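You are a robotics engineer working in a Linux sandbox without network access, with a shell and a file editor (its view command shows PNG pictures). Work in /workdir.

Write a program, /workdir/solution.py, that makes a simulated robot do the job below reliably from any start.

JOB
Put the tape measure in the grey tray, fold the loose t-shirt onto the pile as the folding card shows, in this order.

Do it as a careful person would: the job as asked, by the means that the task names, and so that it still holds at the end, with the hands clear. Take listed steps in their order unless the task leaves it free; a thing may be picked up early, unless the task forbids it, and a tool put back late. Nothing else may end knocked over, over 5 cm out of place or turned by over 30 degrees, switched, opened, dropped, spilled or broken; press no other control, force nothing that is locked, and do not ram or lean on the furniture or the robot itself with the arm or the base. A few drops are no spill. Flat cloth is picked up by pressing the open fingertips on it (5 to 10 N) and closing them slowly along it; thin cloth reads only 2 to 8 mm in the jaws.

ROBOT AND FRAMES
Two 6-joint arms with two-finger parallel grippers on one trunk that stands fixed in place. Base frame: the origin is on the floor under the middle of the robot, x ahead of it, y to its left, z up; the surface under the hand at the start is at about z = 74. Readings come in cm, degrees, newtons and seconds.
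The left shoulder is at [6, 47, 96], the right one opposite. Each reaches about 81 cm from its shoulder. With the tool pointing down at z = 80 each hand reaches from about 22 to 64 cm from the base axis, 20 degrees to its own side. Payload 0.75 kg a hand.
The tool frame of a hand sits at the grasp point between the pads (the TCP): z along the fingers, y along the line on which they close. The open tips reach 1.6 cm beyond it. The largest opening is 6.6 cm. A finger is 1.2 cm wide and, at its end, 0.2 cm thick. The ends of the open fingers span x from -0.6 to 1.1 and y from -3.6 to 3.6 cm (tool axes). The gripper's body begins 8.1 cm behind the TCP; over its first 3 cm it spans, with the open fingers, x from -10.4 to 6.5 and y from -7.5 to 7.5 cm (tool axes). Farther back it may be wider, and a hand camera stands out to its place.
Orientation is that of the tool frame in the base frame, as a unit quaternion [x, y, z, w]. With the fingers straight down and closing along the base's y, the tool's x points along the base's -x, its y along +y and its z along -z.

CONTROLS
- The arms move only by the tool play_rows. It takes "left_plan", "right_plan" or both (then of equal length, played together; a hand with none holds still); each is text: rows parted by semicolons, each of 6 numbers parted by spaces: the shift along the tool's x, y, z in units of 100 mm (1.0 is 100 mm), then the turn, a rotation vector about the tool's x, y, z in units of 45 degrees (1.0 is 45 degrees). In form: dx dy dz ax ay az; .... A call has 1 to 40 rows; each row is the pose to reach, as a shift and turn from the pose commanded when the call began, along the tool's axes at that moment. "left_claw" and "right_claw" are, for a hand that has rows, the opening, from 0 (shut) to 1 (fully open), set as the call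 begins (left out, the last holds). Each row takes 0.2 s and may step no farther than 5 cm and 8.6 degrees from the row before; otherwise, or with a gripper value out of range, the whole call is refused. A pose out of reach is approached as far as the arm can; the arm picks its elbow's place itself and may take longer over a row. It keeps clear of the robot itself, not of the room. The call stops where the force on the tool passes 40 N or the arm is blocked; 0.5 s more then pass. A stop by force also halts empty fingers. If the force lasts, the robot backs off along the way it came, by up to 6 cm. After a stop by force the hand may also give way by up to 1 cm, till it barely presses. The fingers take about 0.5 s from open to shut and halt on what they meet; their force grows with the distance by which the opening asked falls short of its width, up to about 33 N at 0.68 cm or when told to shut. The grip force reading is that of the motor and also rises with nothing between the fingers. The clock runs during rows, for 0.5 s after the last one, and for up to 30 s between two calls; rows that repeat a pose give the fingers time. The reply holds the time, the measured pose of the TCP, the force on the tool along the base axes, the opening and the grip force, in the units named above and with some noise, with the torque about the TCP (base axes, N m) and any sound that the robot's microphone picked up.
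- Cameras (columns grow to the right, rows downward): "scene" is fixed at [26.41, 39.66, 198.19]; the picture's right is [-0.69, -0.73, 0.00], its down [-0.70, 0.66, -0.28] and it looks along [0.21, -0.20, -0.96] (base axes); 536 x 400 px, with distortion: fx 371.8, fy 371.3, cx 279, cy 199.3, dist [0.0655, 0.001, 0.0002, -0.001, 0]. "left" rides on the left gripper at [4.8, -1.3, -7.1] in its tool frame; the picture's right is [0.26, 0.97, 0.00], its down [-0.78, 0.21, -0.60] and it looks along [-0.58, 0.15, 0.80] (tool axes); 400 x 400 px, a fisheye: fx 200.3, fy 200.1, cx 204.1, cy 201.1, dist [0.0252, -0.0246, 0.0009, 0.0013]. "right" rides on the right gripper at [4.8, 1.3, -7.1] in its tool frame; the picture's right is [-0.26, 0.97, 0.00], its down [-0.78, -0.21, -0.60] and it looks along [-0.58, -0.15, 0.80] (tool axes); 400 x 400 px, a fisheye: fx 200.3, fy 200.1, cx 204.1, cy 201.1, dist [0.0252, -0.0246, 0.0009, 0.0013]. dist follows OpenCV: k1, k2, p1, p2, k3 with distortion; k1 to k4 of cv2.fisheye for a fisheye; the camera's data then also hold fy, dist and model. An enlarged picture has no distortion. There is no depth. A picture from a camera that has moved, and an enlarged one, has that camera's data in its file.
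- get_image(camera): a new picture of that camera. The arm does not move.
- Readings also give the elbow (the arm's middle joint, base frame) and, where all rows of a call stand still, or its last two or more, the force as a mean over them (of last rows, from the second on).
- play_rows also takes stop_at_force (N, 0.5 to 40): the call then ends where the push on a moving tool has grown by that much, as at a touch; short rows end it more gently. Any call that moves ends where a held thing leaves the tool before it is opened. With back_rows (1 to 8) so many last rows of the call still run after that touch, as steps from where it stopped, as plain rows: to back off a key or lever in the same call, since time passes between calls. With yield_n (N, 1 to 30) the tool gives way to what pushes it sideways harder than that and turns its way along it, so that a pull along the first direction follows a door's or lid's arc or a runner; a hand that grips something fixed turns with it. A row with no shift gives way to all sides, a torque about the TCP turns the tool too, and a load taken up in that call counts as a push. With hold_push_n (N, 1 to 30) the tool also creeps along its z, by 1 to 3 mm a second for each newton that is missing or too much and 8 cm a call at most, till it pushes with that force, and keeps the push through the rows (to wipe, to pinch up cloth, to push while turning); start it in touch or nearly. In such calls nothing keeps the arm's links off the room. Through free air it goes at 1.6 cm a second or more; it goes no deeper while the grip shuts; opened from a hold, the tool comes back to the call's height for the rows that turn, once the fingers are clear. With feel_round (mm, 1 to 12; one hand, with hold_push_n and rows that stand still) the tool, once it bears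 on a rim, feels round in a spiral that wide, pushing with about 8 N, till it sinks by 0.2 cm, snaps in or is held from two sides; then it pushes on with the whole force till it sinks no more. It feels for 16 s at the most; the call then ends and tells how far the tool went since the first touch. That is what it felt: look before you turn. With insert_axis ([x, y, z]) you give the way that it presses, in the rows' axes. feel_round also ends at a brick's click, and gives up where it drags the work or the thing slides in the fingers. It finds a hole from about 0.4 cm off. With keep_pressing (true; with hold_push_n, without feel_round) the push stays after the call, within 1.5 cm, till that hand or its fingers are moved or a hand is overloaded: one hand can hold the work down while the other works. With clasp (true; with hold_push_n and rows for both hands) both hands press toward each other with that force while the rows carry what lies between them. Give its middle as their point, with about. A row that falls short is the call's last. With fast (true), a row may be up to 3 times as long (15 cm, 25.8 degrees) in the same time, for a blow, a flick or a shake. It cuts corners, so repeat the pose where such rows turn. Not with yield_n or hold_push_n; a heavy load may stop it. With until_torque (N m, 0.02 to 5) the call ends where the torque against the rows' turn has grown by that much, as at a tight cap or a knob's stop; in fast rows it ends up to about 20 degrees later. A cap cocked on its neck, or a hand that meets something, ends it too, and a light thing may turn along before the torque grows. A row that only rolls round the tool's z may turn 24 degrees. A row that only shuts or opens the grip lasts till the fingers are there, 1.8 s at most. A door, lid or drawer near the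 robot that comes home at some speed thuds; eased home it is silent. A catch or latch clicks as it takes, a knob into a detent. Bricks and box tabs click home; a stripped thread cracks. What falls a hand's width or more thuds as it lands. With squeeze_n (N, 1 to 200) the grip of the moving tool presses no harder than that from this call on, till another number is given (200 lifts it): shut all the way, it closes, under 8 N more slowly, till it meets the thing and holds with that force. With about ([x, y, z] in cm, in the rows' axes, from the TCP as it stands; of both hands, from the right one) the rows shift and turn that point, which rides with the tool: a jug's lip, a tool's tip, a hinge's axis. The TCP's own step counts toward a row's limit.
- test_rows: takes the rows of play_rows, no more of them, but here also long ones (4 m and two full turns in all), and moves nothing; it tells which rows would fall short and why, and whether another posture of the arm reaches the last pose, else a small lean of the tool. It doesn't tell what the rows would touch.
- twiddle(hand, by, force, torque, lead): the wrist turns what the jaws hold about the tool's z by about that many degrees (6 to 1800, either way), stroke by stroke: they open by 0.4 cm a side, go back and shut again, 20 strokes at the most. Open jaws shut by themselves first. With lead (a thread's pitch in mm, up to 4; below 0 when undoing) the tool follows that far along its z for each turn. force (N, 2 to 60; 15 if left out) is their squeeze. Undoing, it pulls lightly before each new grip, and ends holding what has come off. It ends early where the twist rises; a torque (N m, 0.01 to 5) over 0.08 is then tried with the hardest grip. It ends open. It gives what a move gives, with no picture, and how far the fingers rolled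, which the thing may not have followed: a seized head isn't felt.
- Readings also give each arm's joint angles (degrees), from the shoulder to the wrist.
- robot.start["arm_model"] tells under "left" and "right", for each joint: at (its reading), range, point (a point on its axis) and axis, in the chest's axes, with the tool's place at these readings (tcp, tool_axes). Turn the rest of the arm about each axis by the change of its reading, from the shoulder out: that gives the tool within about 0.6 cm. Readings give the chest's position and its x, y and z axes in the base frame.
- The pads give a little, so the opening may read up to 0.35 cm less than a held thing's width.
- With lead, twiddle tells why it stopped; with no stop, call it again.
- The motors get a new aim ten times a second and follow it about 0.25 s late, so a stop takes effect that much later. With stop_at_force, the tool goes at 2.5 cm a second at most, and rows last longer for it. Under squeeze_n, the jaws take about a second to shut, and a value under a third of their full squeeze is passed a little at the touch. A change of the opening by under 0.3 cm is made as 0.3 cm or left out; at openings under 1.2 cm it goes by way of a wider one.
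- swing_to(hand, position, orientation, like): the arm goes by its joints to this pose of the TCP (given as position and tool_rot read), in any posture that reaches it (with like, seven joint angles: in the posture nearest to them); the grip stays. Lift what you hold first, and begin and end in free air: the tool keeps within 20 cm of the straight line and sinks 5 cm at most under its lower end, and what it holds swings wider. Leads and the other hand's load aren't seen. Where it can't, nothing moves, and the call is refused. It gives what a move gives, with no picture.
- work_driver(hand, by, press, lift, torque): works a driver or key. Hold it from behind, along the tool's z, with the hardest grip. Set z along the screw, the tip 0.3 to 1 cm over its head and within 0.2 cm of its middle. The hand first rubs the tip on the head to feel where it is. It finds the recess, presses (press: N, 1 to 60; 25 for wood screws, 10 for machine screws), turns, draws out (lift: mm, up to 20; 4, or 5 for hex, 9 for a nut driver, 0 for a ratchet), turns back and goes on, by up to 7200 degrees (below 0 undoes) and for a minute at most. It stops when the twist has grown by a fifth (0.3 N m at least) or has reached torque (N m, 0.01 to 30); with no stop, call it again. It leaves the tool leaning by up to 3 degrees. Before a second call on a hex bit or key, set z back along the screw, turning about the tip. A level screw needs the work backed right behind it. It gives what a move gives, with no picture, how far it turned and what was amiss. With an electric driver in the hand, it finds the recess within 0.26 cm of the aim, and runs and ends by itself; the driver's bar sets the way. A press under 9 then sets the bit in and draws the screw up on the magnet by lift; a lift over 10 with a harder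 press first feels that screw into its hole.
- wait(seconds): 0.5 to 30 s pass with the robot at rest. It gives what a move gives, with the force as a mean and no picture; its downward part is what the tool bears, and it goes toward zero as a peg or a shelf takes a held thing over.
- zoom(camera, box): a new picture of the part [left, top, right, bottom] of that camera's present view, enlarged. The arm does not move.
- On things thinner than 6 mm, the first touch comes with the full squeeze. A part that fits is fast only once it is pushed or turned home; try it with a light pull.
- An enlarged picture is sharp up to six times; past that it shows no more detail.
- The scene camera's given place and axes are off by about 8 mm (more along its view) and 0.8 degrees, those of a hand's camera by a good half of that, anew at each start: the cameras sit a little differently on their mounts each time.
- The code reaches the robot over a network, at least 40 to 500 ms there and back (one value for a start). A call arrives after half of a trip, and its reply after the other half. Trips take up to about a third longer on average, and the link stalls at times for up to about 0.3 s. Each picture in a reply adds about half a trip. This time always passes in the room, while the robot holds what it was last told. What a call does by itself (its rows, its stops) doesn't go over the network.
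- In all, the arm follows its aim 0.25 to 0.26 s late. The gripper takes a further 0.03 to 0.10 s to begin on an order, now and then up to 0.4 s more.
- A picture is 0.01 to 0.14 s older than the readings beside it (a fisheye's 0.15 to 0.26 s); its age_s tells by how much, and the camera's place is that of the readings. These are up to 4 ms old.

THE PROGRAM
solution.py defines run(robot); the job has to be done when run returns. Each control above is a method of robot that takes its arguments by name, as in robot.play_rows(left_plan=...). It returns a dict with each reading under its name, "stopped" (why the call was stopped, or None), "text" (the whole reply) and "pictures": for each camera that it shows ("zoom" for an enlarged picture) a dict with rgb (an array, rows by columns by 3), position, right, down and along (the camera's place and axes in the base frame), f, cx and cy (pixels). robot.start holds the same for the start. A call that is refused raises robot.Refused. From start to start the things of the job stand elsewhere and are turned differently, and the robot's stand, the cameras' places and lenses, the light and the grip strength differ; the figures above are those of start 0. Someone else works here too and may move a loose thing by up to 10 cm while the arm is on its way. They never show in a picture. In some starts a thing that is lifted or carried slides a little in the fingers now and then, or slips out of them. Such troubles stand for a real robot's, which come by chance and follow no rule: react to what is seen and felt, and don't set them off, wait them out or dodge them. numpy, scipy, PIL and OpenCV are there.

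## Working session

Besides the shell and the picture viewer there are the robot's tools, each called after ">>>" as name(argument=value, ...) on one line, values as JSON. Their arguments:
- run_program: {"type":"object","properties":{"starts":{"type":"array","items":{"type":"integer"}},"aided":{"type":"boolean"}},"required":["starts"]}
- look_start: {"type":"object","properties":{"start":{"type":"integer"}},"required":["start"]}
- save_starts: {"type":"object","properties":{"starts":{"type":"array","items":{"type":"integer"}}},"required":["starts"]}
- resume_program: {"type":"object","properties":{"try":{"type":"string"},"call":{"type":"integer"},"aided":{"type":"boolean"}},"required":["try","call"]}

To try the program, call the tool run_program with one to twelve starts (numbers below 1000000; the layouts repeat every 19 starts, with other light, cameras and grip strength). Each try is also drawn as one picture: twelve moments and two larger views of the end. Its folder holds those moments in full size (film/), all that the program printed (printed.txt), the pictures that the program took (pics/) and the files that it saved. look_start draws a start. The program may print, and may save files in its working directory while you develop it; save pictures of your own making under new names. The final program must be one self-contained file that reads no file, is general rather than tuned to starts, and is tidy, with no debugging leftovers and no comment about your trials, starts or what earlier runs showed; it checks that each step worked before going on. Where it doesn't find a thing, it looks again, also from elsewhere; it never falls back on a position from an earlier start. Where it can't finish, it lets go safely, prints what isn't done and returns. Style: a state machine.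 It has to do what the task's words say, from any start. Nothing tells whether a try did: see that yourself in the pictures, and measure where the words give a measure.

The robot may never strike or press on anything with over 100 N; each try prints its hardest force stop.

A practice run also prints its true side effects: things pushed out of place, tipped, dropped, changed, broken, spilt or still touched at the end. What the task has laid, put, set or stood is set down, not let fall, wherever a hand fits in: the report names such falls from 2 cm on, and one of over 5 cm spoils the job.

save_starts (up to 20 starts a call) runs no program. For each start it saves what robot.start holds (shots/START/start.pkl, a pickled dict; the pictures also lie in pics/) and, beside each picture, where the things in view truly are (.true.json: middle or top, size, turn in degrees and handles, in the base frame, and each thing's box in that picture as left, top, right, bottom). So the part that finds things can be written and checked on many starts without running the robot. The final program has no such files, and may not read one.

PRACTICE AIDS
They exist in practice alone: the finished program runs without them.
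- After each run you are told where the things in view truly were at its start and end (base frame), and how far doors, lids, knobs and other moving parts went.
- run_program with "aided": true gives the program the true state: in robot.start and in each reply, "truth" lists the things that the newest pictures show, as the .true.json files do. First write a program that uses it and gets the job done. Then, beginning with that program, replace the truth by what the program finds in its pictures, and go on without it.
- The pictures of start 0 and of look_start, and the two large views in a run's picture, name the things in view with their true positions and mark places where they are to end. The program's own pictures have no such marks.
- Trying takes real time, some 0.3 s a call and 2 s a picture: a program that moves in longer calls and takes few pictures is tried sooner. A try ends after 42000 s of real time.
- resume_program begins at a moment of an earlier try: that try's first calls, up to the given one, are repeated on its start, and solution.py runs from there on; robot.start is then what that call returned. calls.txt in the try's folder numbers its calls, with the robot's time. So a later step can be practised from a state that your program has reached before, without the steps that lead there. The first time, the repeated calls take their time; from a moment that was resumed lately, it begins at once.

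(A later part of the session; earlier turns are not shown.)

View /tmp/m.png

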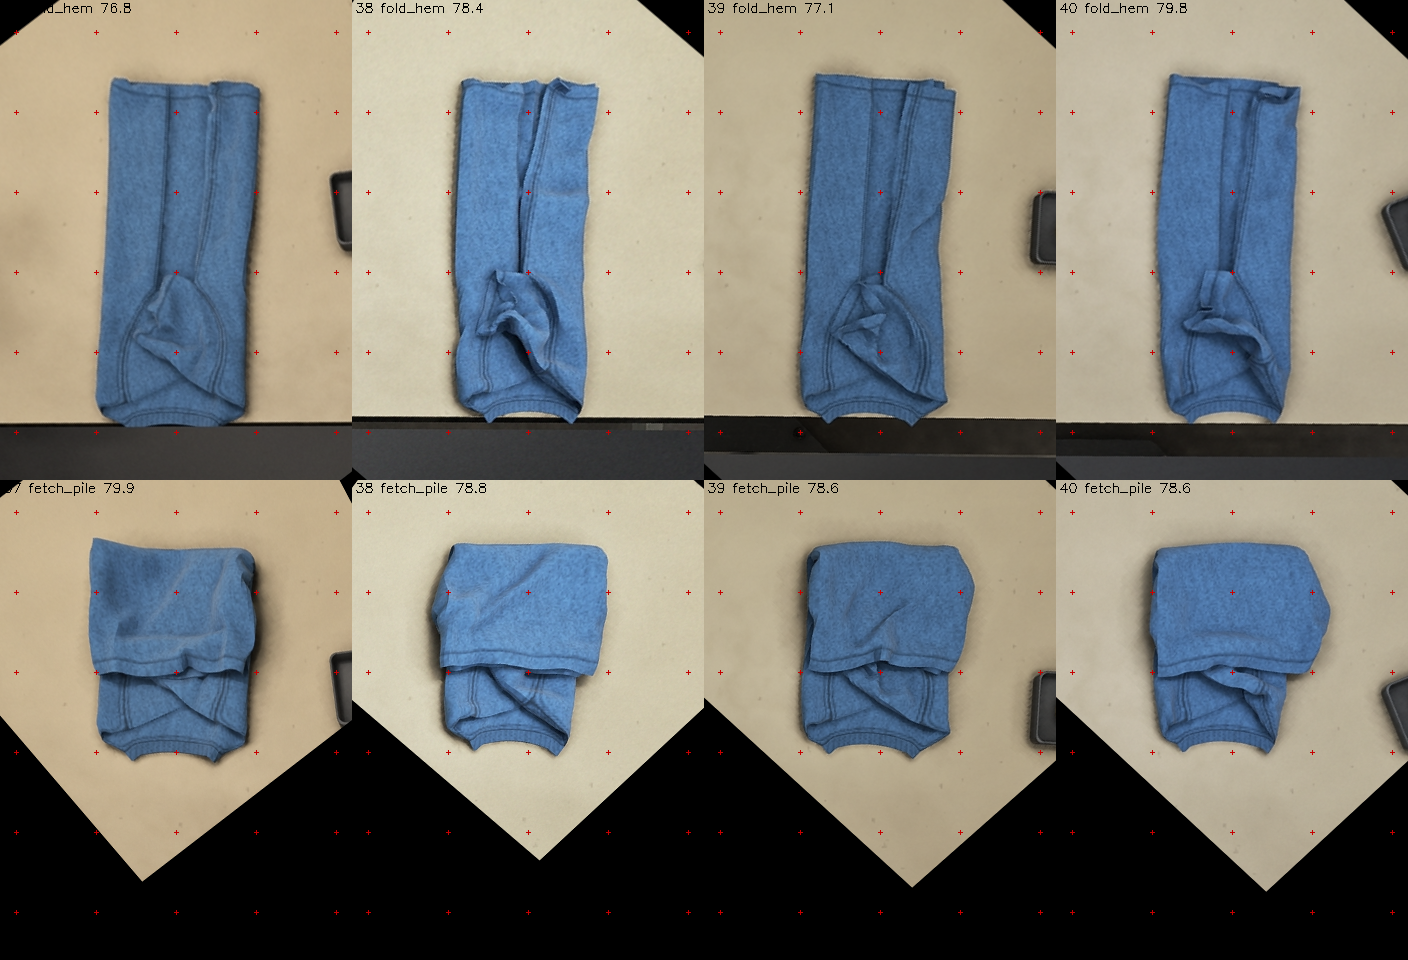

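```bash
cd /workdir; ls; ls src dev runs | head -120; wc -l src/*.py
```

```text
dev
pics
runs
shots
solution.py
src
start0
dev:
__pycache__
build.sh
cal1.py
cal2.py
cal3.py
cal4.py
cal5.py
cal6.py
fake.py
ghost.py
hooks.py
lg.py
lib0.py
lib1.py
mont.py
scene.pkl
smoke.py
smoke.sh
top.py
tv.py
tvis.py
v_11.py
v_cal.py
v_fake.py
v_ghost.py

runs:
002_start0
003_start3
004_start0
004_start12
004_start5
004_start8
005_start0
005_start1
005_start10
005_start12
005_start13
005_start17
005_start18
005_start3
005_start5
005_start7
005_start8
005_start9
006_start0
006_start11
006_start15
006_start16
006_start2
006_start5
006_start6
006_start7
007_start0
007_start1
007_start10
007_start12
007_start13
007_start17
007_start3
007_start5
007_start6
007_start7
007_start8
007_start9
008_start0
008_start10
008_start5
008_start7
009_start19
009_start20
009_start21
009_start22
009_start23
009_start24
009_start25
009_start26
009_start27
009_start28
009_start29
009_start30
010_start19
010_start22
010_start23
010_start25
010_start27
010_start29
010_start31
010_start33
011_start31
011_start32
011_start33
011_start34
011_start35
011_start36
011_start37
011_start38
011_start39
011_start40
011_start41
011_start42
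012_start31
012_start32
012_start33
012_start34
012_start35
012_start36
012_start37
012_start38
012_start39
012_start40
012_start41
012_start42

src:
a_base.py
b_arms.py
c_vision.py
d_job.py
  129 src/a_base.py
  193 src/b_arms.py
  278 src/c_vision.py
  461 src/d_job.py
    3 src/e_run.py
 1064 total
```

```bash
cd /workdir; cat src/a_base.py src/b_arms.py
```

```text
"""Put the tape measure in the tray, then fold the loose t-shirt onto the pile.

The shirt is folded as the card shows: face down, sides and sleeves in, hem up
to the collar, turned over onto the pile. The last step takes both hands, so the
pile is slid to where both reach it and is put back in its place afterwards.

Lengths are in cm and angles in degrees, in the robot's base frame.
"""
import cv2
import numpy as np
from scipy import ndimage
from scipy.optimize import least_squares
from scipy.spatial.transform import Rotation

HANDS = ("left", "right")
SIDE = {"left": 1, "right": -1}
UP = np.array([0.0, 0.0, 1.0])
TABLE = 74.0
FLAT_CLOTH = TABLE + 0.3

# The arms: link lengths, the fingertips in the tool frame, the largest opening.
UPPER_ARM, ELBOW_OFFSET = np.hypot(30, 6), np.degrees(np.arctan2(6, 30))
FOREARM, HAND = 30.0, 20.0
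TIP = np.array([0.0, 0.0, 1.6])
OPEN = 6.6
ROLL_RANGE = 167

# The things. The shirt's half outline runs from the hem's corner to the neck,
# as (distance from the hem, distance from the middle line).
TAPE_WIDTH, TAPE_HEIGHT = 5.0, 1.8
TRAY_SIZE, TRAY_HEIGHT, TRAY_FLOOR = (11.0, 9.0), 2.0, 0.4
PILE_LENGTH, PILE_WIDTH, PILE_HEIGHT = 22.9, 18.9, 4.2
HEM_CORNER, CUFF_TOP, SHOULDER = (0.0, 16.65), (34.2, 25.5), (41.2, 14.4)
COLLAR = [(44.0, 6.6), (45.3, 5.4), (43.9, 2.8), (43.5, 0.0)]
SHIRT_HALF = [HEM_CORNER, (26.4, 16.6), (24.9, 20.3), CUFF_TOP, SHOULDER] + COLLAR
SHIRT_LENGTH = 43.5


class GiveUp(Exception):
    """The job cannot be carried on."""


# ---------------------------------------------------------------- geometry

def vec(*numbers):
    return np.array(numbers, float)


def at(point, z):
    return vec(point[0], point[1], z)


def toward(heading):
    return vec(np.cos(np.radians(heading)), np.sin(np.radians(heading)), 0)


def heading_of(direction):
    return np.degrees(np.arctan2(direction[1], direction[0]))


def wrap(angle):
    return (angle + 180) % 360 - 180


def turn(axis, angle):
    return Rotation.from_euler(axis, angle, degrees=True)


def pointing(heading, slope=0, roll=0):
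    """Tool rotation: fingers tipped from straight down toward heading, then rolled."""
    return turn("z", heading) * turn("y", 180 - slope) * turn("z", roll)


class Frame:
    """A place and heading on the table; s runs along the heading, t to its left."""

    def __init__(self, origin, heading):
        self.origin = at(origin, TABLE)
        self.heading = heading
        self.axes = np.array([toward(heading), toward(heading + 90)])

    def point(self, s, t, height=0.0):
        return self.origin + vec(s, t) @ self.axes + UP * height

    def polygon(self, corners):
        return (self.origin + np.asarray(corners) @ self.axes)[:, :2]

    def local(self, points):
        return (np.asarray(points)[..., :2] - self.origin[:2]) @ self.axes[:, :2].T


def mirrored(half):
    return [(s, -t) for s, t in half[::-1]]


def shoulder_line(t):
    """Distance from the hem to the shirt's top edge, t from the middle line."""
    return np.interp(abs(t), [COLLAR[0][1], SHOULDER[1], CUFF_TOP[1]],
                     [COLLAR[0][0], SHOULDER[0], CUFF_TOP[0]])


def folded_half(at_hem, at_top):
    """Half outline of the shirt with that side folded in."""
    return [(0.0, at_hem), (shoulder_line(at_top), at_top)] + COLLAR


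def rectangle(length, width, chamfer=1.0):
    s, t = length / 2, width / 2
    half = [(-s, t - chamfer), (chamfer - s, t), (s - chamfer, t), (s, t - chamfer)]
    return half + mirrored(half)


def distance_to_outline(points, polygon):
    sides = np.roll(polygon, -1, 0) - polygon
    offsets = points[:, None] - polygon
    share = np.clip((offsets * sides).sum(2) / ((sides ** 2).sum(1) + 1e-9), 0, 1)
    return np.linalg.norm(offsets - share[..., None] * sides, axis=2).min(1)


def fit_outline(points, shape, frame, sizes=()):
    """Fit shape(*sizes), lying in a frame, to edge points: frame, sizes, misfit."""
    def errors(x):
        return distance_to_outline(points, Frame(x[:2], x[2]).polygon(shape(*x[3:])))

    x = np.r_[frame.origin[:2], frame.heading, sizes]
    for scale in (1.5, 0.4):
        x = least_squares(errors, x, loss="cauchy", f_scale=scale, max_nfev=60).x
    return Frame(x[:2], x[2]), x[3:], np.percentile(errors(x), 90)


# -------------------------------------------------------------------- arms

class Arms:
    """Moves the hands. A pose is the true (fingertip position, tool rotation).

    The motors' readings are a little off; joint_error and offset are what has to
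    be added to the read joint angles and to the fingertips that follow from them.
    """

    def __init__(self, robot):
        self.robot = robot
        self.state = robot.start
        chest = np.array(robot.start["chest position"], float)
        self.shoulder = {h: chest + robot.start["arm_model"][h]["point"][1] for h in HANDS}
        self.joint_error = {h: np.zeros(6) for h in HANDS}
        self.offset = {h: np.zeros(3) for h in HANDS}

    def call(self, name, **arguments):
        reply = getattr(self.robot, name)(**arguments)
        if "left_position" in reply:
            self.state = reply
        return reply

    def reading(self, hand):
        """The read pose, and the read joint angles with the same signs for both arms."""
        tool = Rotation.from_quat(self.state[hand + "_tool_rot"])
        q, sign = self.state[hand + "_joint angles"], -SIDE[hand]
        return (self.state[hand + "_position"] + tool.apply(TIP), tool,
                vec(sign * q[0], q[1], q[3], sign * q[4], q[5], sign * q[6]))

    def error(self, hand, q):
        """The shift and rotation from the read pose to the true one, at read angles q."""
        read_points, read_tool = self.links(hand, q)
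        points, tool = self.links(hand, q + self.joint_error[hand])
        return points[3] - read_points[3] + self.offset[hand], tool * read_tool.inv()

    def pose(self, hand):
        tip, tool, q = self.reading(hand)
        shift, rotation = self.error(hand, q)
        return tip + shift, rotation * tool

    def as_read(self, hand, tip, tool):
        shift, rotation = self.error(hand, self.angles(hand, tip, tool) - self.joint_error[hand])
        return tip - shift, rotation.inv() * tool

    def tip(self, hand):
        return self.pose(hand)[0]

    def rotation(self, hand):
        return self.pose(hand)[1]

    def joints(self, hand):
        return self.reading(hand)[2] + self.joint_error[hand]

    def opening(self, hand):
        return self.state[hand + "_gripper_width"]

    def links(self, hand, q):
        """Shoulder, elbow, wrist and fingertips at joint angles q, and the tool rotation."""
        waist = turn("z", q[0])
        forearm = waist * turn("y", q[1] + q[2])
        tool = forearm * turn("ZYZ", q[3:])
        shoulder = self.shoulder[hand]
        elbow = shoulder + (waist * turn("y", q[1] + ELBOW_OFFSET)).apply(UP * UPPER_ARM)
        wrist = elbow + forearm.apply(UP * FOREARM)
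        return np.array([shoulder, elbow, wrist, wrist + tool.apply(UP * HAND + TIP)]), tool

    def angles(self, hand, tip, tool):
        """The waist, shoulder, elbow and three wrist angles for a pose."""
        wrist = tip - tool.apply(UP * HAND + TIP) - self.shoulder[hand]
        span = np.clip(np.linalg.norm(wrist), 1, UPPER_ARM + FOREARM - 0.01)
        bend = np.degrees(np.arccos((span ** 2 - UPPER_ARM ** 2 - FOREARM ** 2) / (2 * UPPER_ARM * FOREARM)))
        rise = np.arccos((UPPER_ARM ** 2 + span ** 2 - FOREARM ** 2) / (2 * UPPER_ARM * span))
        upper = np.degrees(np.arctan2(np.hypot(*wrist[:2]), wrist[2]) - rise)
        forearm = turn("z", heading_of(wrist)) * turn("y", upper + bend)
        return np.r_[heading_of(wrist), upper - ELBOW_OFFSET, bend + ELBOW_OFFSET,
                     (forearm.inv() * tool).as_euler("ZYZ", degrees=True)]

    def within_reach(self, hand, tip, tool):
        q = self.angles(hand, tip, tool)
        return q[1] < 67.5 and 25.5 < q[2] < 175 and q[4] < 123.5

    def reaching(self, hand, tip, tool, axis=None):
        """The pose, with the tool leant outward (about axis, if given) as far as it must."""
        fingers, outward = tool.apply(UP), tip - self.shoulder[hand]
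        if axis is None:
            axis = np.cross(fingers, outward)
        axis = axis / np.linalg.norm(axis) * np.sign(np.cross(axis, fingers) @ outward)
        for angle in range(90):
            leant = Rotation.from_rotvec(axis * angle, degrees=True) * tool
            if self.within_reach(hand, tip, leant):
                return tip, leant
        raise GiveUp(f"the {hand} hand cannot reach {np.round(tip)}")

    def level(self, hand, tip, closing):
        """A pose with both fingertips equally high, closing along that heading."""
        return self.reaching(hand, tip, pointing(closing - 90), toward(closing))

    def first_roll(self, hand, tip, heading, slope, sense):
        """The roll, fingers one above the other, that leaves room for half a turn in that sense."""
        angle = self.angles(hand, *self.reaching(hand, tip, pointing(heading, slope, 90)))[5]
        return 90 if -ROLL_RANGE < sense * angle <= 180 - ROLL_RANGE else -90

    def rolled(self, hand, stations):
        """Poses for stations (tip, heading, slope, roll), rolled only as far as the wrist goes."""
        q, poses = self.joints(hand), []
        angle, last = q[5], q[5] + (180 if q[4] < 0 else 0)
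        for tip, *direction in stations:
            tip, tool = self.reaching(hand, tip, pointing(*direction))
            solved = self.angles(hand, tip, tool)[5]
            angle, last = angle + wrap(solved - last), solved
            poses.append((tip, tool * turn("z", np.clip(angle, -ROLL_RANGE, ROLL_RANGE) - angle)))
        return poses

    def play(self, ways, step=4.0, swing=8.4, opening=None, **options):
        """Take the hands through their lists of poses, together and in straight lines."""
        rows = {h: [self.as_read(h, *self.pose(h))] for h in ways}
        for goals in zip(*([self.as_read(h, *pose) for pose in way] for h, way in ways.items())):
            legs = {h: (rows[h][-1], tip, (rows[h][-1][1].inv() * tool).as_rotvec())
                    for h, (tip, tool) in zip(ways, goals)}
            count = int(max(max(np.linalg.norm(tip - begin[0]) / step,
                                np.degrees(np.linalg.norm(rotvec)) / swing)
                            for begin, tip, rotvec in legs.values())) + 1
            for h, ((tip0, tool0), tip, rotvec) in legs.items():
                rows[h] += [(tip0 + (tip - tip0) * u, tool0 * Rotation.from_rotvec(rotvec * u))
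                            for u in np.arange(1, count + 1) / count]
        if opening is not None:
            options.update({h + "_claw": opening / OPEN for h in ways})
        for first in range(0, len(next(iter(rows.values()))) - 1, 40):
            plans = {h + "_plan": "; ".join(self.row(r[first], pose) for pose in r[first + 1:first + 41])
                     for h, r in rows.items()}
            if self.call("play_rows", **plans, **options)["stopped"]:
                return False
        return True

    @staticmethod
    def row(start, pose):
        (tip0, tool0), (tip, tool) = start, pose
        shift = tool0.inv().apply(tip - tool.apply(TIP) - tip0 + tool0.apply(TIP)) / 10
        rotation = (tool0.inv() * tool).as_rotvec(degrees=True) / 45
        return " ".join(f"{x:.4f}" for x in (*shift, *rotation))

    def move(self, ways, **options):
        """As play, but leaning the tools where a pose is out of reach."""
        return self.play({h: [self.reaching(h, *pose) for pose in way] for h, way in ways.items()},
                         **options)

    def shift(self, shifts, **options):
        return self.move({h: [(self.tip(h) + d, self.rotation(h))] for h, d in shifts.items()},
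                         **options)

    def stay(self, hands, rows=1, **options):
        return self.play({h: [self.pose(h)] * rows for h in hands}, **options)

    def downward(self, hands):
        """Straight down in the tools' axes, for pressing on the table."""
        return [float(x) for x in np.mean([self.rotation(h).inv().apply(-UP) for h in hands], 0)]

    def travel(self, goals, **options):
        """Go through free air by the joints, so that no wrist winds up on the way."""
        goals = {h: self.reaching(h, *pose) for h, pose in goals.items()}
        first = {h: self.joints(h) for h in goals}
        last = {h: self.angles(h, *pose) for h, pose in goals.items()}
        count = 2 + int(max(np.max(abs(last[h] - first[h]) / [10, 10, 12, 16, 14, 16]) for h in goals))
        ways = {h: [] for h in goals}
        for h in goals:
            for u in np.arange(1, count + 1) / count:
                points, tool = self.links(h, first[h] + (last[h] - first[h]) * u)
                floor = self.tip(h)[2] * (1 - u) + goals[h][0][2] * u
                ways[h].append((at(points[3], max(points[3][2], floor)), tool))
        self.play(ways, step=14, swing=25, fast=True, **options)
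        for h, (tip, tool) in goals.items():
            if abs(self.joints(h) - last[h]).max() > 25:
                self.swing(h, tip + UP * 4, tool, last[h])

    def swing(self, hand, tip, tool, q):
        sign = -SIDE[hand]
        like = sign * q[0], q[1], 0, q[2], sign * q[3], q[4], sign * q[5]
        tip, tool = self.as_read(hand, tip, tool)
        self.call("swing_to", hand=hand, like=[float(x) for x in like],
                  position=(tip - tool.apply(TIP)).tolist(), orientation=tool.as_quat().tolist())

    def sight_gap(self, hand, q, eye, points):
        """By how much the lines of sight from eye to points miss the arm at angles q."""
        shoulder, elbow, wrist, tip = self.links(hand, q)[0]
        centres = np.vstack([np.linspace(shoulder, elbow, 6), np.linspace(elbow, wrist, 6),
                             np.linspace(wrist, tip, 6)[1:4]])
        radii = np.r_[[6.0] * 12, 7.0, 9.0, 8.5]
        rays = (points - eye) / np.linalg.norm(points - eye, axis=1)[:, None]
        gaps = np.linalg.norm(np.cross(rays[:, None], centres - eye), axis=2) - radii
        return gaps.min(1)
```

```bash
cd /workdir; cat src/d_job.py src/e_run.py
```

```text
# --------------------------------------------------------------------- job

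class Job:
    """The state machine: each state does one step and returns the next state."""

    # The hands' poses over the shirt's middle for calibrating: ahead, aside, heading, slope, roll.
    VIEWS = [(-10, 12, 0, 0, 0), (-4, 14, -120, 0, 0), (-3, 12, -90, 45, -90), (-3, 12, -80, 45, 90)]
    # The right hand's places and headings for looking at the tape measure and the tray.
    SURVEYS = [((45, -22, 106), 0), ((42, -16, 102), 40), ((50, -30, 102), -15)]

    CREASE = 10.0      # the side folds' distance from the shirt's middle line
    STRIP_WIDTH = 18.2
    BITE = 2.5         # how far in from an edge a pinch starts
    RIDGE = 4.0
    DRAG = 4.0
    TAUT = 0
    PACKET_SLOPE, PACKET_OPENING, PACKET_DEPTH = 50, 5.5, 2.0
    PILE_PUSH = 10

    def __init__(self, robot):
        self.arms = Arms(robot)
        self.eye = Eye(self.arms)
        self.tries = {}
        self.tape = self.tray = self.pile = self.home = None
        self.shirt = None

    def run(self):
        state = self.calibrate
        while state is not None:
            self.tries[state.__name__] = self.tries.get(state.__name__, 0) + 1
            if self.tries[state.__name__] > 5:
                raise GiveUp(f"{state.__name__} keeps failing")
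            state = self.enter(state)

    def enter(self, state):
        return state()

    def note(self, *args):
        pass

    # ---- handling cloth

    def holding(self, hands=HANDS):
        return all(self.arms.opening(h) > 0.07 for h in hands)

    def hover(self, poses, opening, clearance=0.8):
        """Bring the open hands down from above to just short of their poses."""
        arms = self.arms
        arms.travel({h: (tip + UP * 7, tool) for h, (tip, tool) in poses.items()}, opening=opening)
        for height, step in ((clearance + 1.5, 3.0), (clearance, 1.0)):
            arms.play({h: [(tip + UP * height, tool)] for h, (tip, tool) in poses.items()}, step=step)

    def pinch(self, poses, opening=4.0):
        """Press the open fingertips on the cloth and close them along it."""
        self.hover(poses, opening)
        press = dict(hold_push_n=7, insert_axis=self.arms.downward(poses))
        self.arms.stay(poses, 4, **press)
        self.arms.stay(poses, opening=0, **press)
        return {h: self.arms.tip(h) for h in poses}

    def scoop(self, edges, headings, rolls, slope, opening, depth):
        """Slide one finger of each hand so deep under an edge, along its heading, and close."""
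        arms, starts, ends = self.arms, {}, {}
        for h, edge in edges.items():
            tool = pointing(headings[h], slope, rolls[h])
            finger = tool.apply([0, opening / 2 + 0.1, 0])
            middle = edge + finger * np.sign(finger[2])
            ends[h], tool = arms.reaching(h, middle + toward(headings[h]) * depth, tool)
            starts[h] = middle - toward(headings[h]) * 1.8, tool
        self.hover(starts, opening, 0.4)
        arms.stay(edges, 4, hold_push_n=5)
        self.note("pressed")
        arms.play({h: [(at(end, arms.tip(h)[2]), arms.rotation(h))] for h, end in ends.items()},
                  step=1.0, hold_push_n=5)
        self.note("slid")
        arms.stay(edges, opening=0)
        return {h: arms.tip(h) for h in edges}

    def draw_taut(self):
        arms = self.arms
        outward = arms.tip("left") - arms.tip("right")
        axis = arms.rotation("left").inv().apply(at(outward, 0) / np.linalg.norm(outward[:2]))
        arms.stay(["left"], 4, hold_push_n=self.TAUT, insert_axis=axis.tolist())

    def let_go(self, outward, opening=1.8, distance=4.5, rise=2.0):
        """Open a little, draw the fingers out along those headings and lift the hands."""
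        arms = self.arms
        arms.stay(outward, opening=opening)
        arms.move({h: [(arms.tip(h) + toward(heading) * distance + UP * height, arms.rotation(h))
                       for height in (rise, 9)] for h, heading in outward.items()}, step=3.0)

    def slide(self, start, goal, spots, height, push, opening=5.0, detour=0.0):
        """Press on spots of a thing that lies in the frame start and slide it to goal."""
        arms, pivot = self.arms, np.mean(list(spots.values()), 0)
        swing = wrap(goal.heading - start.heading)
        shares = np.linspace(0, 1, 4 + int(abs(swing) / 10))
        frames = []
        for u in shares:
            middle = start.point(*pivot) * (1 - u) + goal.point(*pivot) * u + detour * np.sin(np.pi * u)
            heading = start.heading + swing * u
            frames.append(Frame(middle - Frame(UP, heading).point(*pivot), heading))
        ways = {}
        for h, spot in spots.items():
            reaches = np.array([frame.point(*spot) - arms.shoulder[h] for frame in frames])
            strain = np.clip(np.linalg.norm(reaches[:, :2], axis=1) - 56, 0.01, None)
            across = heading_of(reaches.T) + 90 - swing * shares
            closing = np.average(across, weights=strain) + swing * shares
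            ways[h] = [arms.level(h, frame.point(*spot, height), c) for frame, c in zip(frames, closing)]
        self.hover({h: way[0] for h, way in ways.items()}, opening)
        arms.stay(spots, 5, hold_push_n=push)
        self.note("pressed")
        arms.play({h: [(at(tip, arms.tip(h)[2]), tool) for tip, tool in way[1:]] for h, way in ways.items()},
                  step=1.7, swing=6, hold_push_n=push)
        self.note("slid")
        arms.shift({h: UP * 8 for h in spots}, step=3.0)

    def rolling(self, tips, headings, slope, motion):
        """For each hand, the roll to grip with and the sense that turns the cloth over toward motion."""
        senses = {h: np.sign(toward(headings[h]) @ toward(motion + 90)) for h in HANDS}
        return {h: self.arms.first_roll(h, tips[h], headings[h], slope, senses[h]) for h in HANDS}, senses

    def carry(self, stations, step=3.0, exactly=False):
        """Take both hands through their stations; a second move makes up for the joints' lag."""
        ways = {h: self.arms.rolled(h, stations[h]) for h in HANDS}
        self.arms.play(ways, step=step, swing=12, fast=True)
        if exactly:
            self.arms.play({h: way[-1:] for h, way in ways.items()}, step=1.5)

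    def pile_outline(self):
        return self.pile.polygon(rectangle(PILE_LENGTH + 3, PILE_WIDTH + 3))

    # ---- getting ready

    def calibrate(self):
        """Look at the spread shirt with every camera, to learn how cameras and arms are off."""
        self.see_spread_shirt()
        shots = [("scene", self.eye.latest, None)]
        middle = self.shirt.point(SHIRT_LENGTH / 2, 0, 14)
        for ahead, aside, heading, slope, roll in self.VIEWS:
            self.arms.travel({h: (middle + vec(ahead, side * aside, 0), pointing(side * heading, slope, side * roll))
                              for h, side in SIDE.items()})
            self.arms.stay(HANDS)
            shots += [(h, *self.eye.shot(h)) for h in HANDS]
        misfit = self.eye.calibrate(self.shirt, shots)
        self.note("calibrated", misfit)
        return self.take_tape if misfit < 0.45 else self.calibrate

    # ---- the tape measure

    def see_tape_and_tray(self):
        def finder(picture):
            tape, tray = find_tape(picture), find_tray(picture)
            return None if tape is None or tray is None else (tape, tray)

        for tip, heading in self.SURVEYS:
            self.arms.travel({"right": (vec(*tip), pointing(heading))}, opening=OPEN)
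            found = finder(self.eye.from_hand("right"))
            if found:
                break
        else:
            found = self.eye.find("the tape measure or the tray", finder, area(22, 66, -46, 2))
        self.tape, self.tray = found

    def take_tape(self):
        arms = self.arms
        self.see_tape_and_tray()
        if (abs(self.tray.local(self.tape)) < (vec(*TRAY_SIZE) - TAPE_WIDTH) / 2 + 0.4).all():
            return self.spread_face_down
        tool = pointing(wrap(2 * (heading_of(self.tray.origin - self.tape) - 40)) / 2 + 40)
        self.hover({"right": arms.reaching("right", self.tape + UP * 2, tool)}, OPEN)
        near = find_tape(self.eye.from_hand("right"))
        self.note("near", near, self.tape)
        if near is None or np.linalg.norm(near - self.tape) > 1.5:
            return self.back_off(self.take_tape)
        arms.move({"right": [(near + UP * 0.6, tool)]}, step=0.8, stop_at_force=12)
        if arms.tip("right")[2] > TABLE + 1.5:
            return self.back_off(self.take_tape)
        arms.stay(["right"], opening=0)
        if not self.has_tape():
            return self.back_off(self.take_tape)
        return self.put_tape

    def has_tape(self):
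        return abs(self.arms.opening("right") - TAPE_WIDTH) < 0.6

    def back_off(self, state):
        self.arms.stay(["right"], opening=OPEN)
        self.arms.shift({"right": UP * 9})
        return state

    def put_tape(self):
        """Carry the tape just above the tray's rim and set it down inside."""
        arms = self.arms
        grip, tool = arms.tip("right"), arms.rotation("right")
        heading = heading_of(tool.apply([-1, 0, 0]))
        turned = pointing(heading + wrap(2 * (self.tray.heading + 90 - heading)) / 2)
        carry, floor = grip[2] + TRAY_HEIGHT + 1.3, grip[2] + TRAY_FLOOR
        arms.move({"right": [(at(grip, carry), tool)]}, step=1.5)
        arms.move({"right": [(at(grip, carry), tool), (at(self.tray.origin, carry), turned)]}, step=2.5)
        self.note("carried")
        if not self.has_tape():
            return self.back_off(self.take_tape)
        arms.move({"right": [(at(self.tray.origin, carry - 0.9), turned)]}, step=1.0)
        arms.move({"right": [(at(self.tray.origin, floor), turned)]}, step=0.8, stop_at_force=10)
        self.note("lowered", floor)
        if arms.tip("right")[2] > floor + 1.0 and self.has_tape():
            arms.move({"right": [(at(self.tray.origin, carry), turned), (at(grip, carry), tool)]}, step=2.5)
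            arms.move({"right": [(grip, tool)]}, step=1.0)
        arms.stay(["right"], opening=TAPE_WIDTH + 1.0)
        arms.shift({"right": UP * 9})
        return self.take_tape

    # ---- the shirt

    def see_spread_shirt(self):
        def finder(picture):
            shirt = find_spread_shirt(picture)
            pile = shirt and find_block(picture, PILE_HEIGHT, 300, 700, [shirt.polygon(whole_shirt())])
            return pile and (shirt, pile[0])

        self.shirt, self.pile = self.eye.find("the shirt or the pile", finder, area(22, 74, -18, 62))

    def lane(self):
        """The middle of the free stretch of table between the tray and the pile."""
        tray = self.tray.polygon(rectangle(*TRAY_SIZE))[:, 1].max()
        pile = self.pile.polygon(rectangle(PILE_LENGTH, PILE_WIDTH))[:, 1].min()
        return float(np.clip(8.5, tray + 25, pile - 25) if pile - tray > 50 else (tray + pile) / 2)

    def spread_face_down(self):
        """Lift the shirt by the line of its first side fold and lay it face down, crosswise."""
        arms = self.arms
        self.see_spread_shirt()
        shirt, top = self.shirt, shoulder_line(self.CREASE) - 1.8
        held = self.pinch({"left": arms.level("left", shirt.point(top, self.CREASE), shirt.heading + 90),
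                           "right": arms.level("right", shirt.point(self.BITE - 2, self.CREASE), shirt.heading)},
                          self.RIDGE)
        self.note("pinched")
        arms.shift({h: UP * 4 for h in HANDS}, step=2.0)
        self.note("raised")
        if not self.holding():
            arms.shift({h: -UP * 2 for h in HANDS}, step=2.0)
            self.let_go({"left": shirt.heading, "right": shirt.heading + 180}, 3.0, 2.0)
            return self.spread_face_down
        span, middle = np.linalg.norm(held["left"] - held["right"]), (held["left"] + held["right"]) / 2
        y = self.lane() - 1.9

        def carry(*stations, **options):
            ways = {h: [] for h in HANDS}
            for place, height, heading, slope in stations:
                for h, tool in (("left", pointing(heading)), ("right", pointing(heading, slope, 90))):
                    ways[h].append((at(place + toward(heading) * SIDE[h] * span / 2, TABLE + height), tool))
            return arms.move(ways, **options)

        carry((middle + vec(-3, -4, 0), 17, shirt.heading + 6, 20), (vec(38, y + 4, 0), 33, 40, 30),
              (vec(28, y, 0), 40, 78, 35), (vec(22, y, 0), 40, 90, 35), step=4.5)
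        self.note("hanging")
        far = 63.0
        carry((vec(28, y, 0), 36, 90, 35), (vec(40, y, 0), 25, 90, 35), (vec(far - self.DRAG - 4, y, 0), 10, 90, 35),
              (vec(far - self.DRAG, y, 0), 4.5, 90, 35), (vec(far, y, 0), 2.5, 90, 35), step=3.2)
        self.note("laid")
        self.let_go({"left": 60, "right": -90}, 2.0, 3.0, 3.0)
        self.shirt = Frame(vec(far - self.CREASE + 1, y - 20.8), 90)
        return self.fold_near_side

    def see_cloth(self, height, shape, sizes):
        """Fit an outline to the shirt near where it was left: sizes, misfit, edge points."""
        def finder(picture):
            found = find_block(picture, height, 250, 2000, [self.pile_outline()], self.shirt.point(20, 0))
            return found and found[2]

        corners = self.shirt.polygon(shape(*sizes))
        (x0, y0), (x1, y1) = corners.min(0) - 4, corners.max(0) + 4
        points = self.eye.find("the shirt", finder, area(x0, x1, y0, y1))
        self.shirt, sizes, misfit = fit_outline(points, shape, self.shirt, sizes)
        self.note("seen", self.shirt.origin, self.shirt.heading, sizes, misfit)
        return sizes, misfit, self.shirt.local(points)

    def fold_near_side(self):
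        arms = self.arms
        far, misfit, edge = self.see_cloth(1.2, lambda *far: SHIRT_HALF + mirrored(folded_half(*far)), (9.5, 9.5))
        shirt = self.shirt

        def corner(outward):
            reach = edge @ outward
            return edge[reach > reach.max() - 0.3].mean(0)

        inward = {"left": -158.0, "right": 0.0}
        grips = {"left": corner((0.25, 0.97)) + (1.5, -2.4), "right": corner((-0.7, 0.7)) + (0, -2.0)}
        grips = {h: grips[h] + toward(inward[h])[:2] * (self.BITE - 2) for h in HANDS}
        headings = {h: shirt.heading + inward[h] for h in HANDS}
        tips = {h: shirt.point(*grips[h]) for h in HANDS}
        rolls, senses = self.rolling(tips, headings, 40, shirt.heading - 90)
        self.pinch({h: arms.level(h, tips[h], headings[h] + 90 - rolls[h]) for h in HANDS})
        self.note("pinched", grips)
        arms.move({h: [(shirt.point(*grips[h], 3.5), pointing(headings[h], 15, rolls[h])),
                       (shirt.point(*grips[h] + (0, -0.5), 5.0), pointing(headings[h], 40, rolls[h]))] for h in HANDS},
                  step=2.0, swing=13, fast=True)
        self.note("raised")
        if not self.holding():
            arms.shift({h: -UP * 3 for h in HANDS}, step=2.0)
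            self.let_go({h: headings[h] + 180 for h in HANDS}, 3.0)
            return self.fold_near_side
        ways = {h: [] for h in HANDS}
        for h in HANDS:
            s, t = grips[h]
            crease = self.STRIP_WIDTH - np.interp(s, (0, SHIRT_LENGTH), far)
            crease = np.clip(crease, 7.8, 10.5) + 0.4
            radius = t - crease
            for u in np.arange(2, 9) / 8:
                height = max(0.75 * radius * np.sin(np.pi * u), 5.0 - 2.6 * u)
                heading = headings[h] + u * wrap(shirt.heading + 90 + 90 * SIDE[h] - headings[h])
                ways[h].append((shirt.point(s, crease + radius * np.cos(np.pi * u), height),
                                heading, 40, rolls[h] + senses[h] * 175 * u))
        self.carry(ways)
        self.note("folded")
        self.let_go({"left": shirt.heading, "right": shirt.heading + 180})
        return self.swing_strip

    def see_strip(self):
        def shape(at_hem, at_top, stretch):
            half = [(s * stretch / SHIRT_LENGTH, t) for s, t in folded_half(at_hem / 2, at_top / 2)]
            return half + mirrored(half)

        return self.see_cloth(2.0, shape, (PILE_WIDTH, PILE_WIDTH, SHIRT_LENGTH))

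    def swing_strip(self):
        """Turn the strip so that it lies between the hands with the collar nearest."""
        self.see_strip()
        goal = Frame(vec(64.3, 0), 180)
        if abs(wrap(self.shirt.heading - goal.heading)) < 12 and abs(self.shirt.origin - goal.origin).max() < 3.5:
            return self.fold_hem
        detour = vec(0, max(0, self.lane() - 6), 0)
        self.slide(self.shirt, goal, {"left": (29, -4.5), "right": (10, 4.5)}, 0.8, 4, detour=detour)
        self.shirt = goal
        return self.swing_strip

    @staticmethod
    def side_edges(edge, s):
        """Where the outline crosses s on the side of each hand, for a frame heading for the robot."""
        near = edge[abs(edge[:, 0] - s) < 1.5, 1]
        return {h: -SIDE[h] * np.percentile(-SIDE[h] * near[-SIDE[h] * near > 0], 70) for h in HANDS}

    def fold_hem(self):
        arms = self.arms
        (_, _, length), _, edge = self.see_strip()
        strip, inset = self.shirt, 2.5
        sides = self.side_edges(edge, inset + 1.0)
        edges = {h: strip.point(inset + 1.0, sides[h]) for h in HANDS}
        headings = {h: strip.heading - 180 - 70 * SIDE[h] for h in HANDS}
        rolls, senses = self.rolling(edges, headings, 45, strip.heading)
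        held = self.scoop(edges, headings, rolls, 45, 3.0, 3.0)
        self.note("scooped", sides)
        held = {h: strip.local(held[h]) + (0, -SIDE[h] * 1.2) for h in HANDS}
        arms.move({h: [(strip.point(*held[h], 4), arms.rotation(h))] for h in HANDS}, step=2.0)
        self.note("raised")
        if not self.holding():
            arms.shift({h: -UP * 2 for h in HANDS}, step=2.0)
            self.let_go({h: headings[h] + 180 for h in HANDS}, 3.0)
            return self.fold_hem

        def carry(*stations, **options):
            self.carry({h: [(strip.point(held[h][0] + s, held[h][1], height),
                             strip.heading - 180 + SIDE[h] * (swivel - 90), slope, rolls[h] + senses[h] * roll)
                            for s, height, swivel, slope, roll in stations] for h in HANDS}, **options)

        lift, back = 23.5, -5.5
        carry((-1.5, 10, 23, 52, 40), (-4, 18, 26, 60, 62), (back, lift, 28, 66, 76))
        if self.TAUT:
            self.note("slack")
            before = arms.tip("left")
            self.draw_taut()
            gain = np.clip(np.linalg.norm(arms.tip("left") - before), 0, 4)
            held = {h: held[h] + (0, -SIDE[h] * gain / 2) for h in HANDS}
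        self.note("up")
        neck = inset + back + (length - inset + 3.0 - lift)
        end = neck - 1.0 - 2 * inset
        carry(*[(back + (end - back) * u, lift + (3.2 - lift) * w, 28 - 38 * u, 66 - 16 * w, roll)
                for u, w, roll in ((.25, .15, 100), (.55, .38, 126), (.8, .65, 153), (.95, .88, 168), (1, 1, 178))],
              exactly=True)
        self.note("folded")
        self.let_go({h: strip.heading - 100 * SIDE[h] for h in HANDS})
        self.shirt = Frame(strip.point(neck - 10.5, 0), strip.heading)
        return self.fetch_pile

    def see_pile(self, near, height=PILE_HEIGHT, leave_out=()):
        """The pile's frame, heading away from the robot as its collars do."""
        frame, size, _ = self.eye.find(
            "the pile", lambda picture: find_block(picture, height, 300, 900, leave_out, near), around(near, 19))
        heading = frame.heading + (0 if size[0] > size[1] else 90)
        self.note("pile", frame.origin, heading, size)
        return Frame(frame.origin, wrap(2 * heading) / 2)

    def fetch_pile(self):
        size, misfit, edge = self.see_cloth(4.0, rectangle, (22, 19.5))
        packet = self.shirt
        self.pile = self.see_pile(self.pile.origin, leave_out=[packet.polygon(rectangle(*size + 1))])
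        if self.home is None:
            self.home = self.pile
        near_end = packet.polygon(rectangle(*size))[:, 0].min()
        goal = Frame(vec(min(33, near_end - PILE_LENGTH / 2 - 2.0), 4), 0)
        if abs(self.pile.origin - goal.origin)[1] < 4 and abs(self.pile.heading) < 10:
            return self.stack
        detour = vec((goal.origin[0] - self.pile.origin[0]) * 0.45, 0, 0)
        self.slide(self.pile, goal, {"left": (0, 0)}, PILE_HEIGHT, 10, OPEN, detour)
        self.pile = goal
        return self.fetch_pile

    def stack(self):
        """Take the folded shirt by its collar end and lay it on the pile, turned over."""
        arms, pile = self.arms, self.pile
        size, misfit, edge = self.see_cloth(4.0, rectangle, (22, 19.5))
        packet, s = self.shirt, size[0] / 2 - 3.2
        sides = self.side_edges(edge, s)
        headings = {h: packet.heading - 180 - 90 * SIDE[h] for h in HANDS}
        edges = {h: packet.point(s, sides[h]) for h in HANDS}
        rolls, senses = self.rolling(edges, headings, self.PACKET_SLOPE, packet.heading + 180)
        held = self.scoop(edges, headings, rolls, self.PACKET_SLOPE, self.PACKET_OPENING, self.PACKET_DEPTH)
        self.note("scooped", sides)
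        held = {h: packet.local(held[h]) + (0, -SIDE[h] * 1.0) for h in HANDS}
        arms.move({h: [(packet.point(*held[h], 5), arms.rotation(h))] for h in HANDS}, step=2.0)
        self.note("raised")
        if not self.holding():
            arms.shift({h: -UP * 2.5 for h in HANDS}, step=2.0)
            self.let_go({h: headings[h] + 180 for h in HANDS}, 4.0)
            return self.stack
        hang = PILE_HEIGHT + size[0] / 2 + s

        def carry(*stations, **options):
            self.carry({h: [(frame.point(along, -held[h][1], height), frame.heading - 90 * SIDE[h], slope,
                             rolls[h] + senses[h] * roll) for frame, along, height, slope, roll in stations]
                        for h in HANDS}, step=2.6, **options)

        here = Frame(packet.origin, packet.heading - 180)
        carry((here, 1.5 - s, 12, 55, 40), (here, 4 - s, 20, 60, 72), (here, 3 - s, hang + 3.5, 65, 90))
        if self.TAUT:
            self.note("slack")
            before = arms.tip("left")
            self.draw_taut()
            gain = np.clip(np.linalg.norm(arms.tip("left") - before), 0, 4)
            held = {h: held[h] + (0, -SIDE[h] * gain / 2) for h in HANDS}
        self.note("hanging")
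        start = -size[0] / 2 + 0.5
        carry((pile, start, hang + 3.0, 65, 90))
        self.note("over")
        end = np.mean([held[h][0] for h in HANDS])
        carry(*[(pile, start + (end - start) * u, hang + (PILE_HEIGHT + 2.0 - hang) * w, 65, roll)
                for u, w, roll in ((0.08, 0.0, 95), (.35, .22, 117), (.65, .5, 144), (.88, .8, 166), (1, 1, 178))],
              exactly=True)
        self.note("laid")
        self.let_go({h: pile.heading + 90 * SIDE[h] for h in HANDS}, 3.2, 5.5, 0.8)
        return self.return_pile

    def return_pile(self):
        self.pile = self.see_pile(self.pile.origin, PILE_HEIGHT + 3.5)
        if np.linalg.norm(self.pile.origin - self.home.origin) < 1.5 or self.tries["return_pile"] > 1:
            return None
        self.slide(self.pile, self.home, {"left": (0, 0)}, PILE_HEIGHT + 4, self.PILE_PUSH, OPEN)
        self.pile = self.home
        return self.return_pile


def run(robot):
    Job(robot).run()
```

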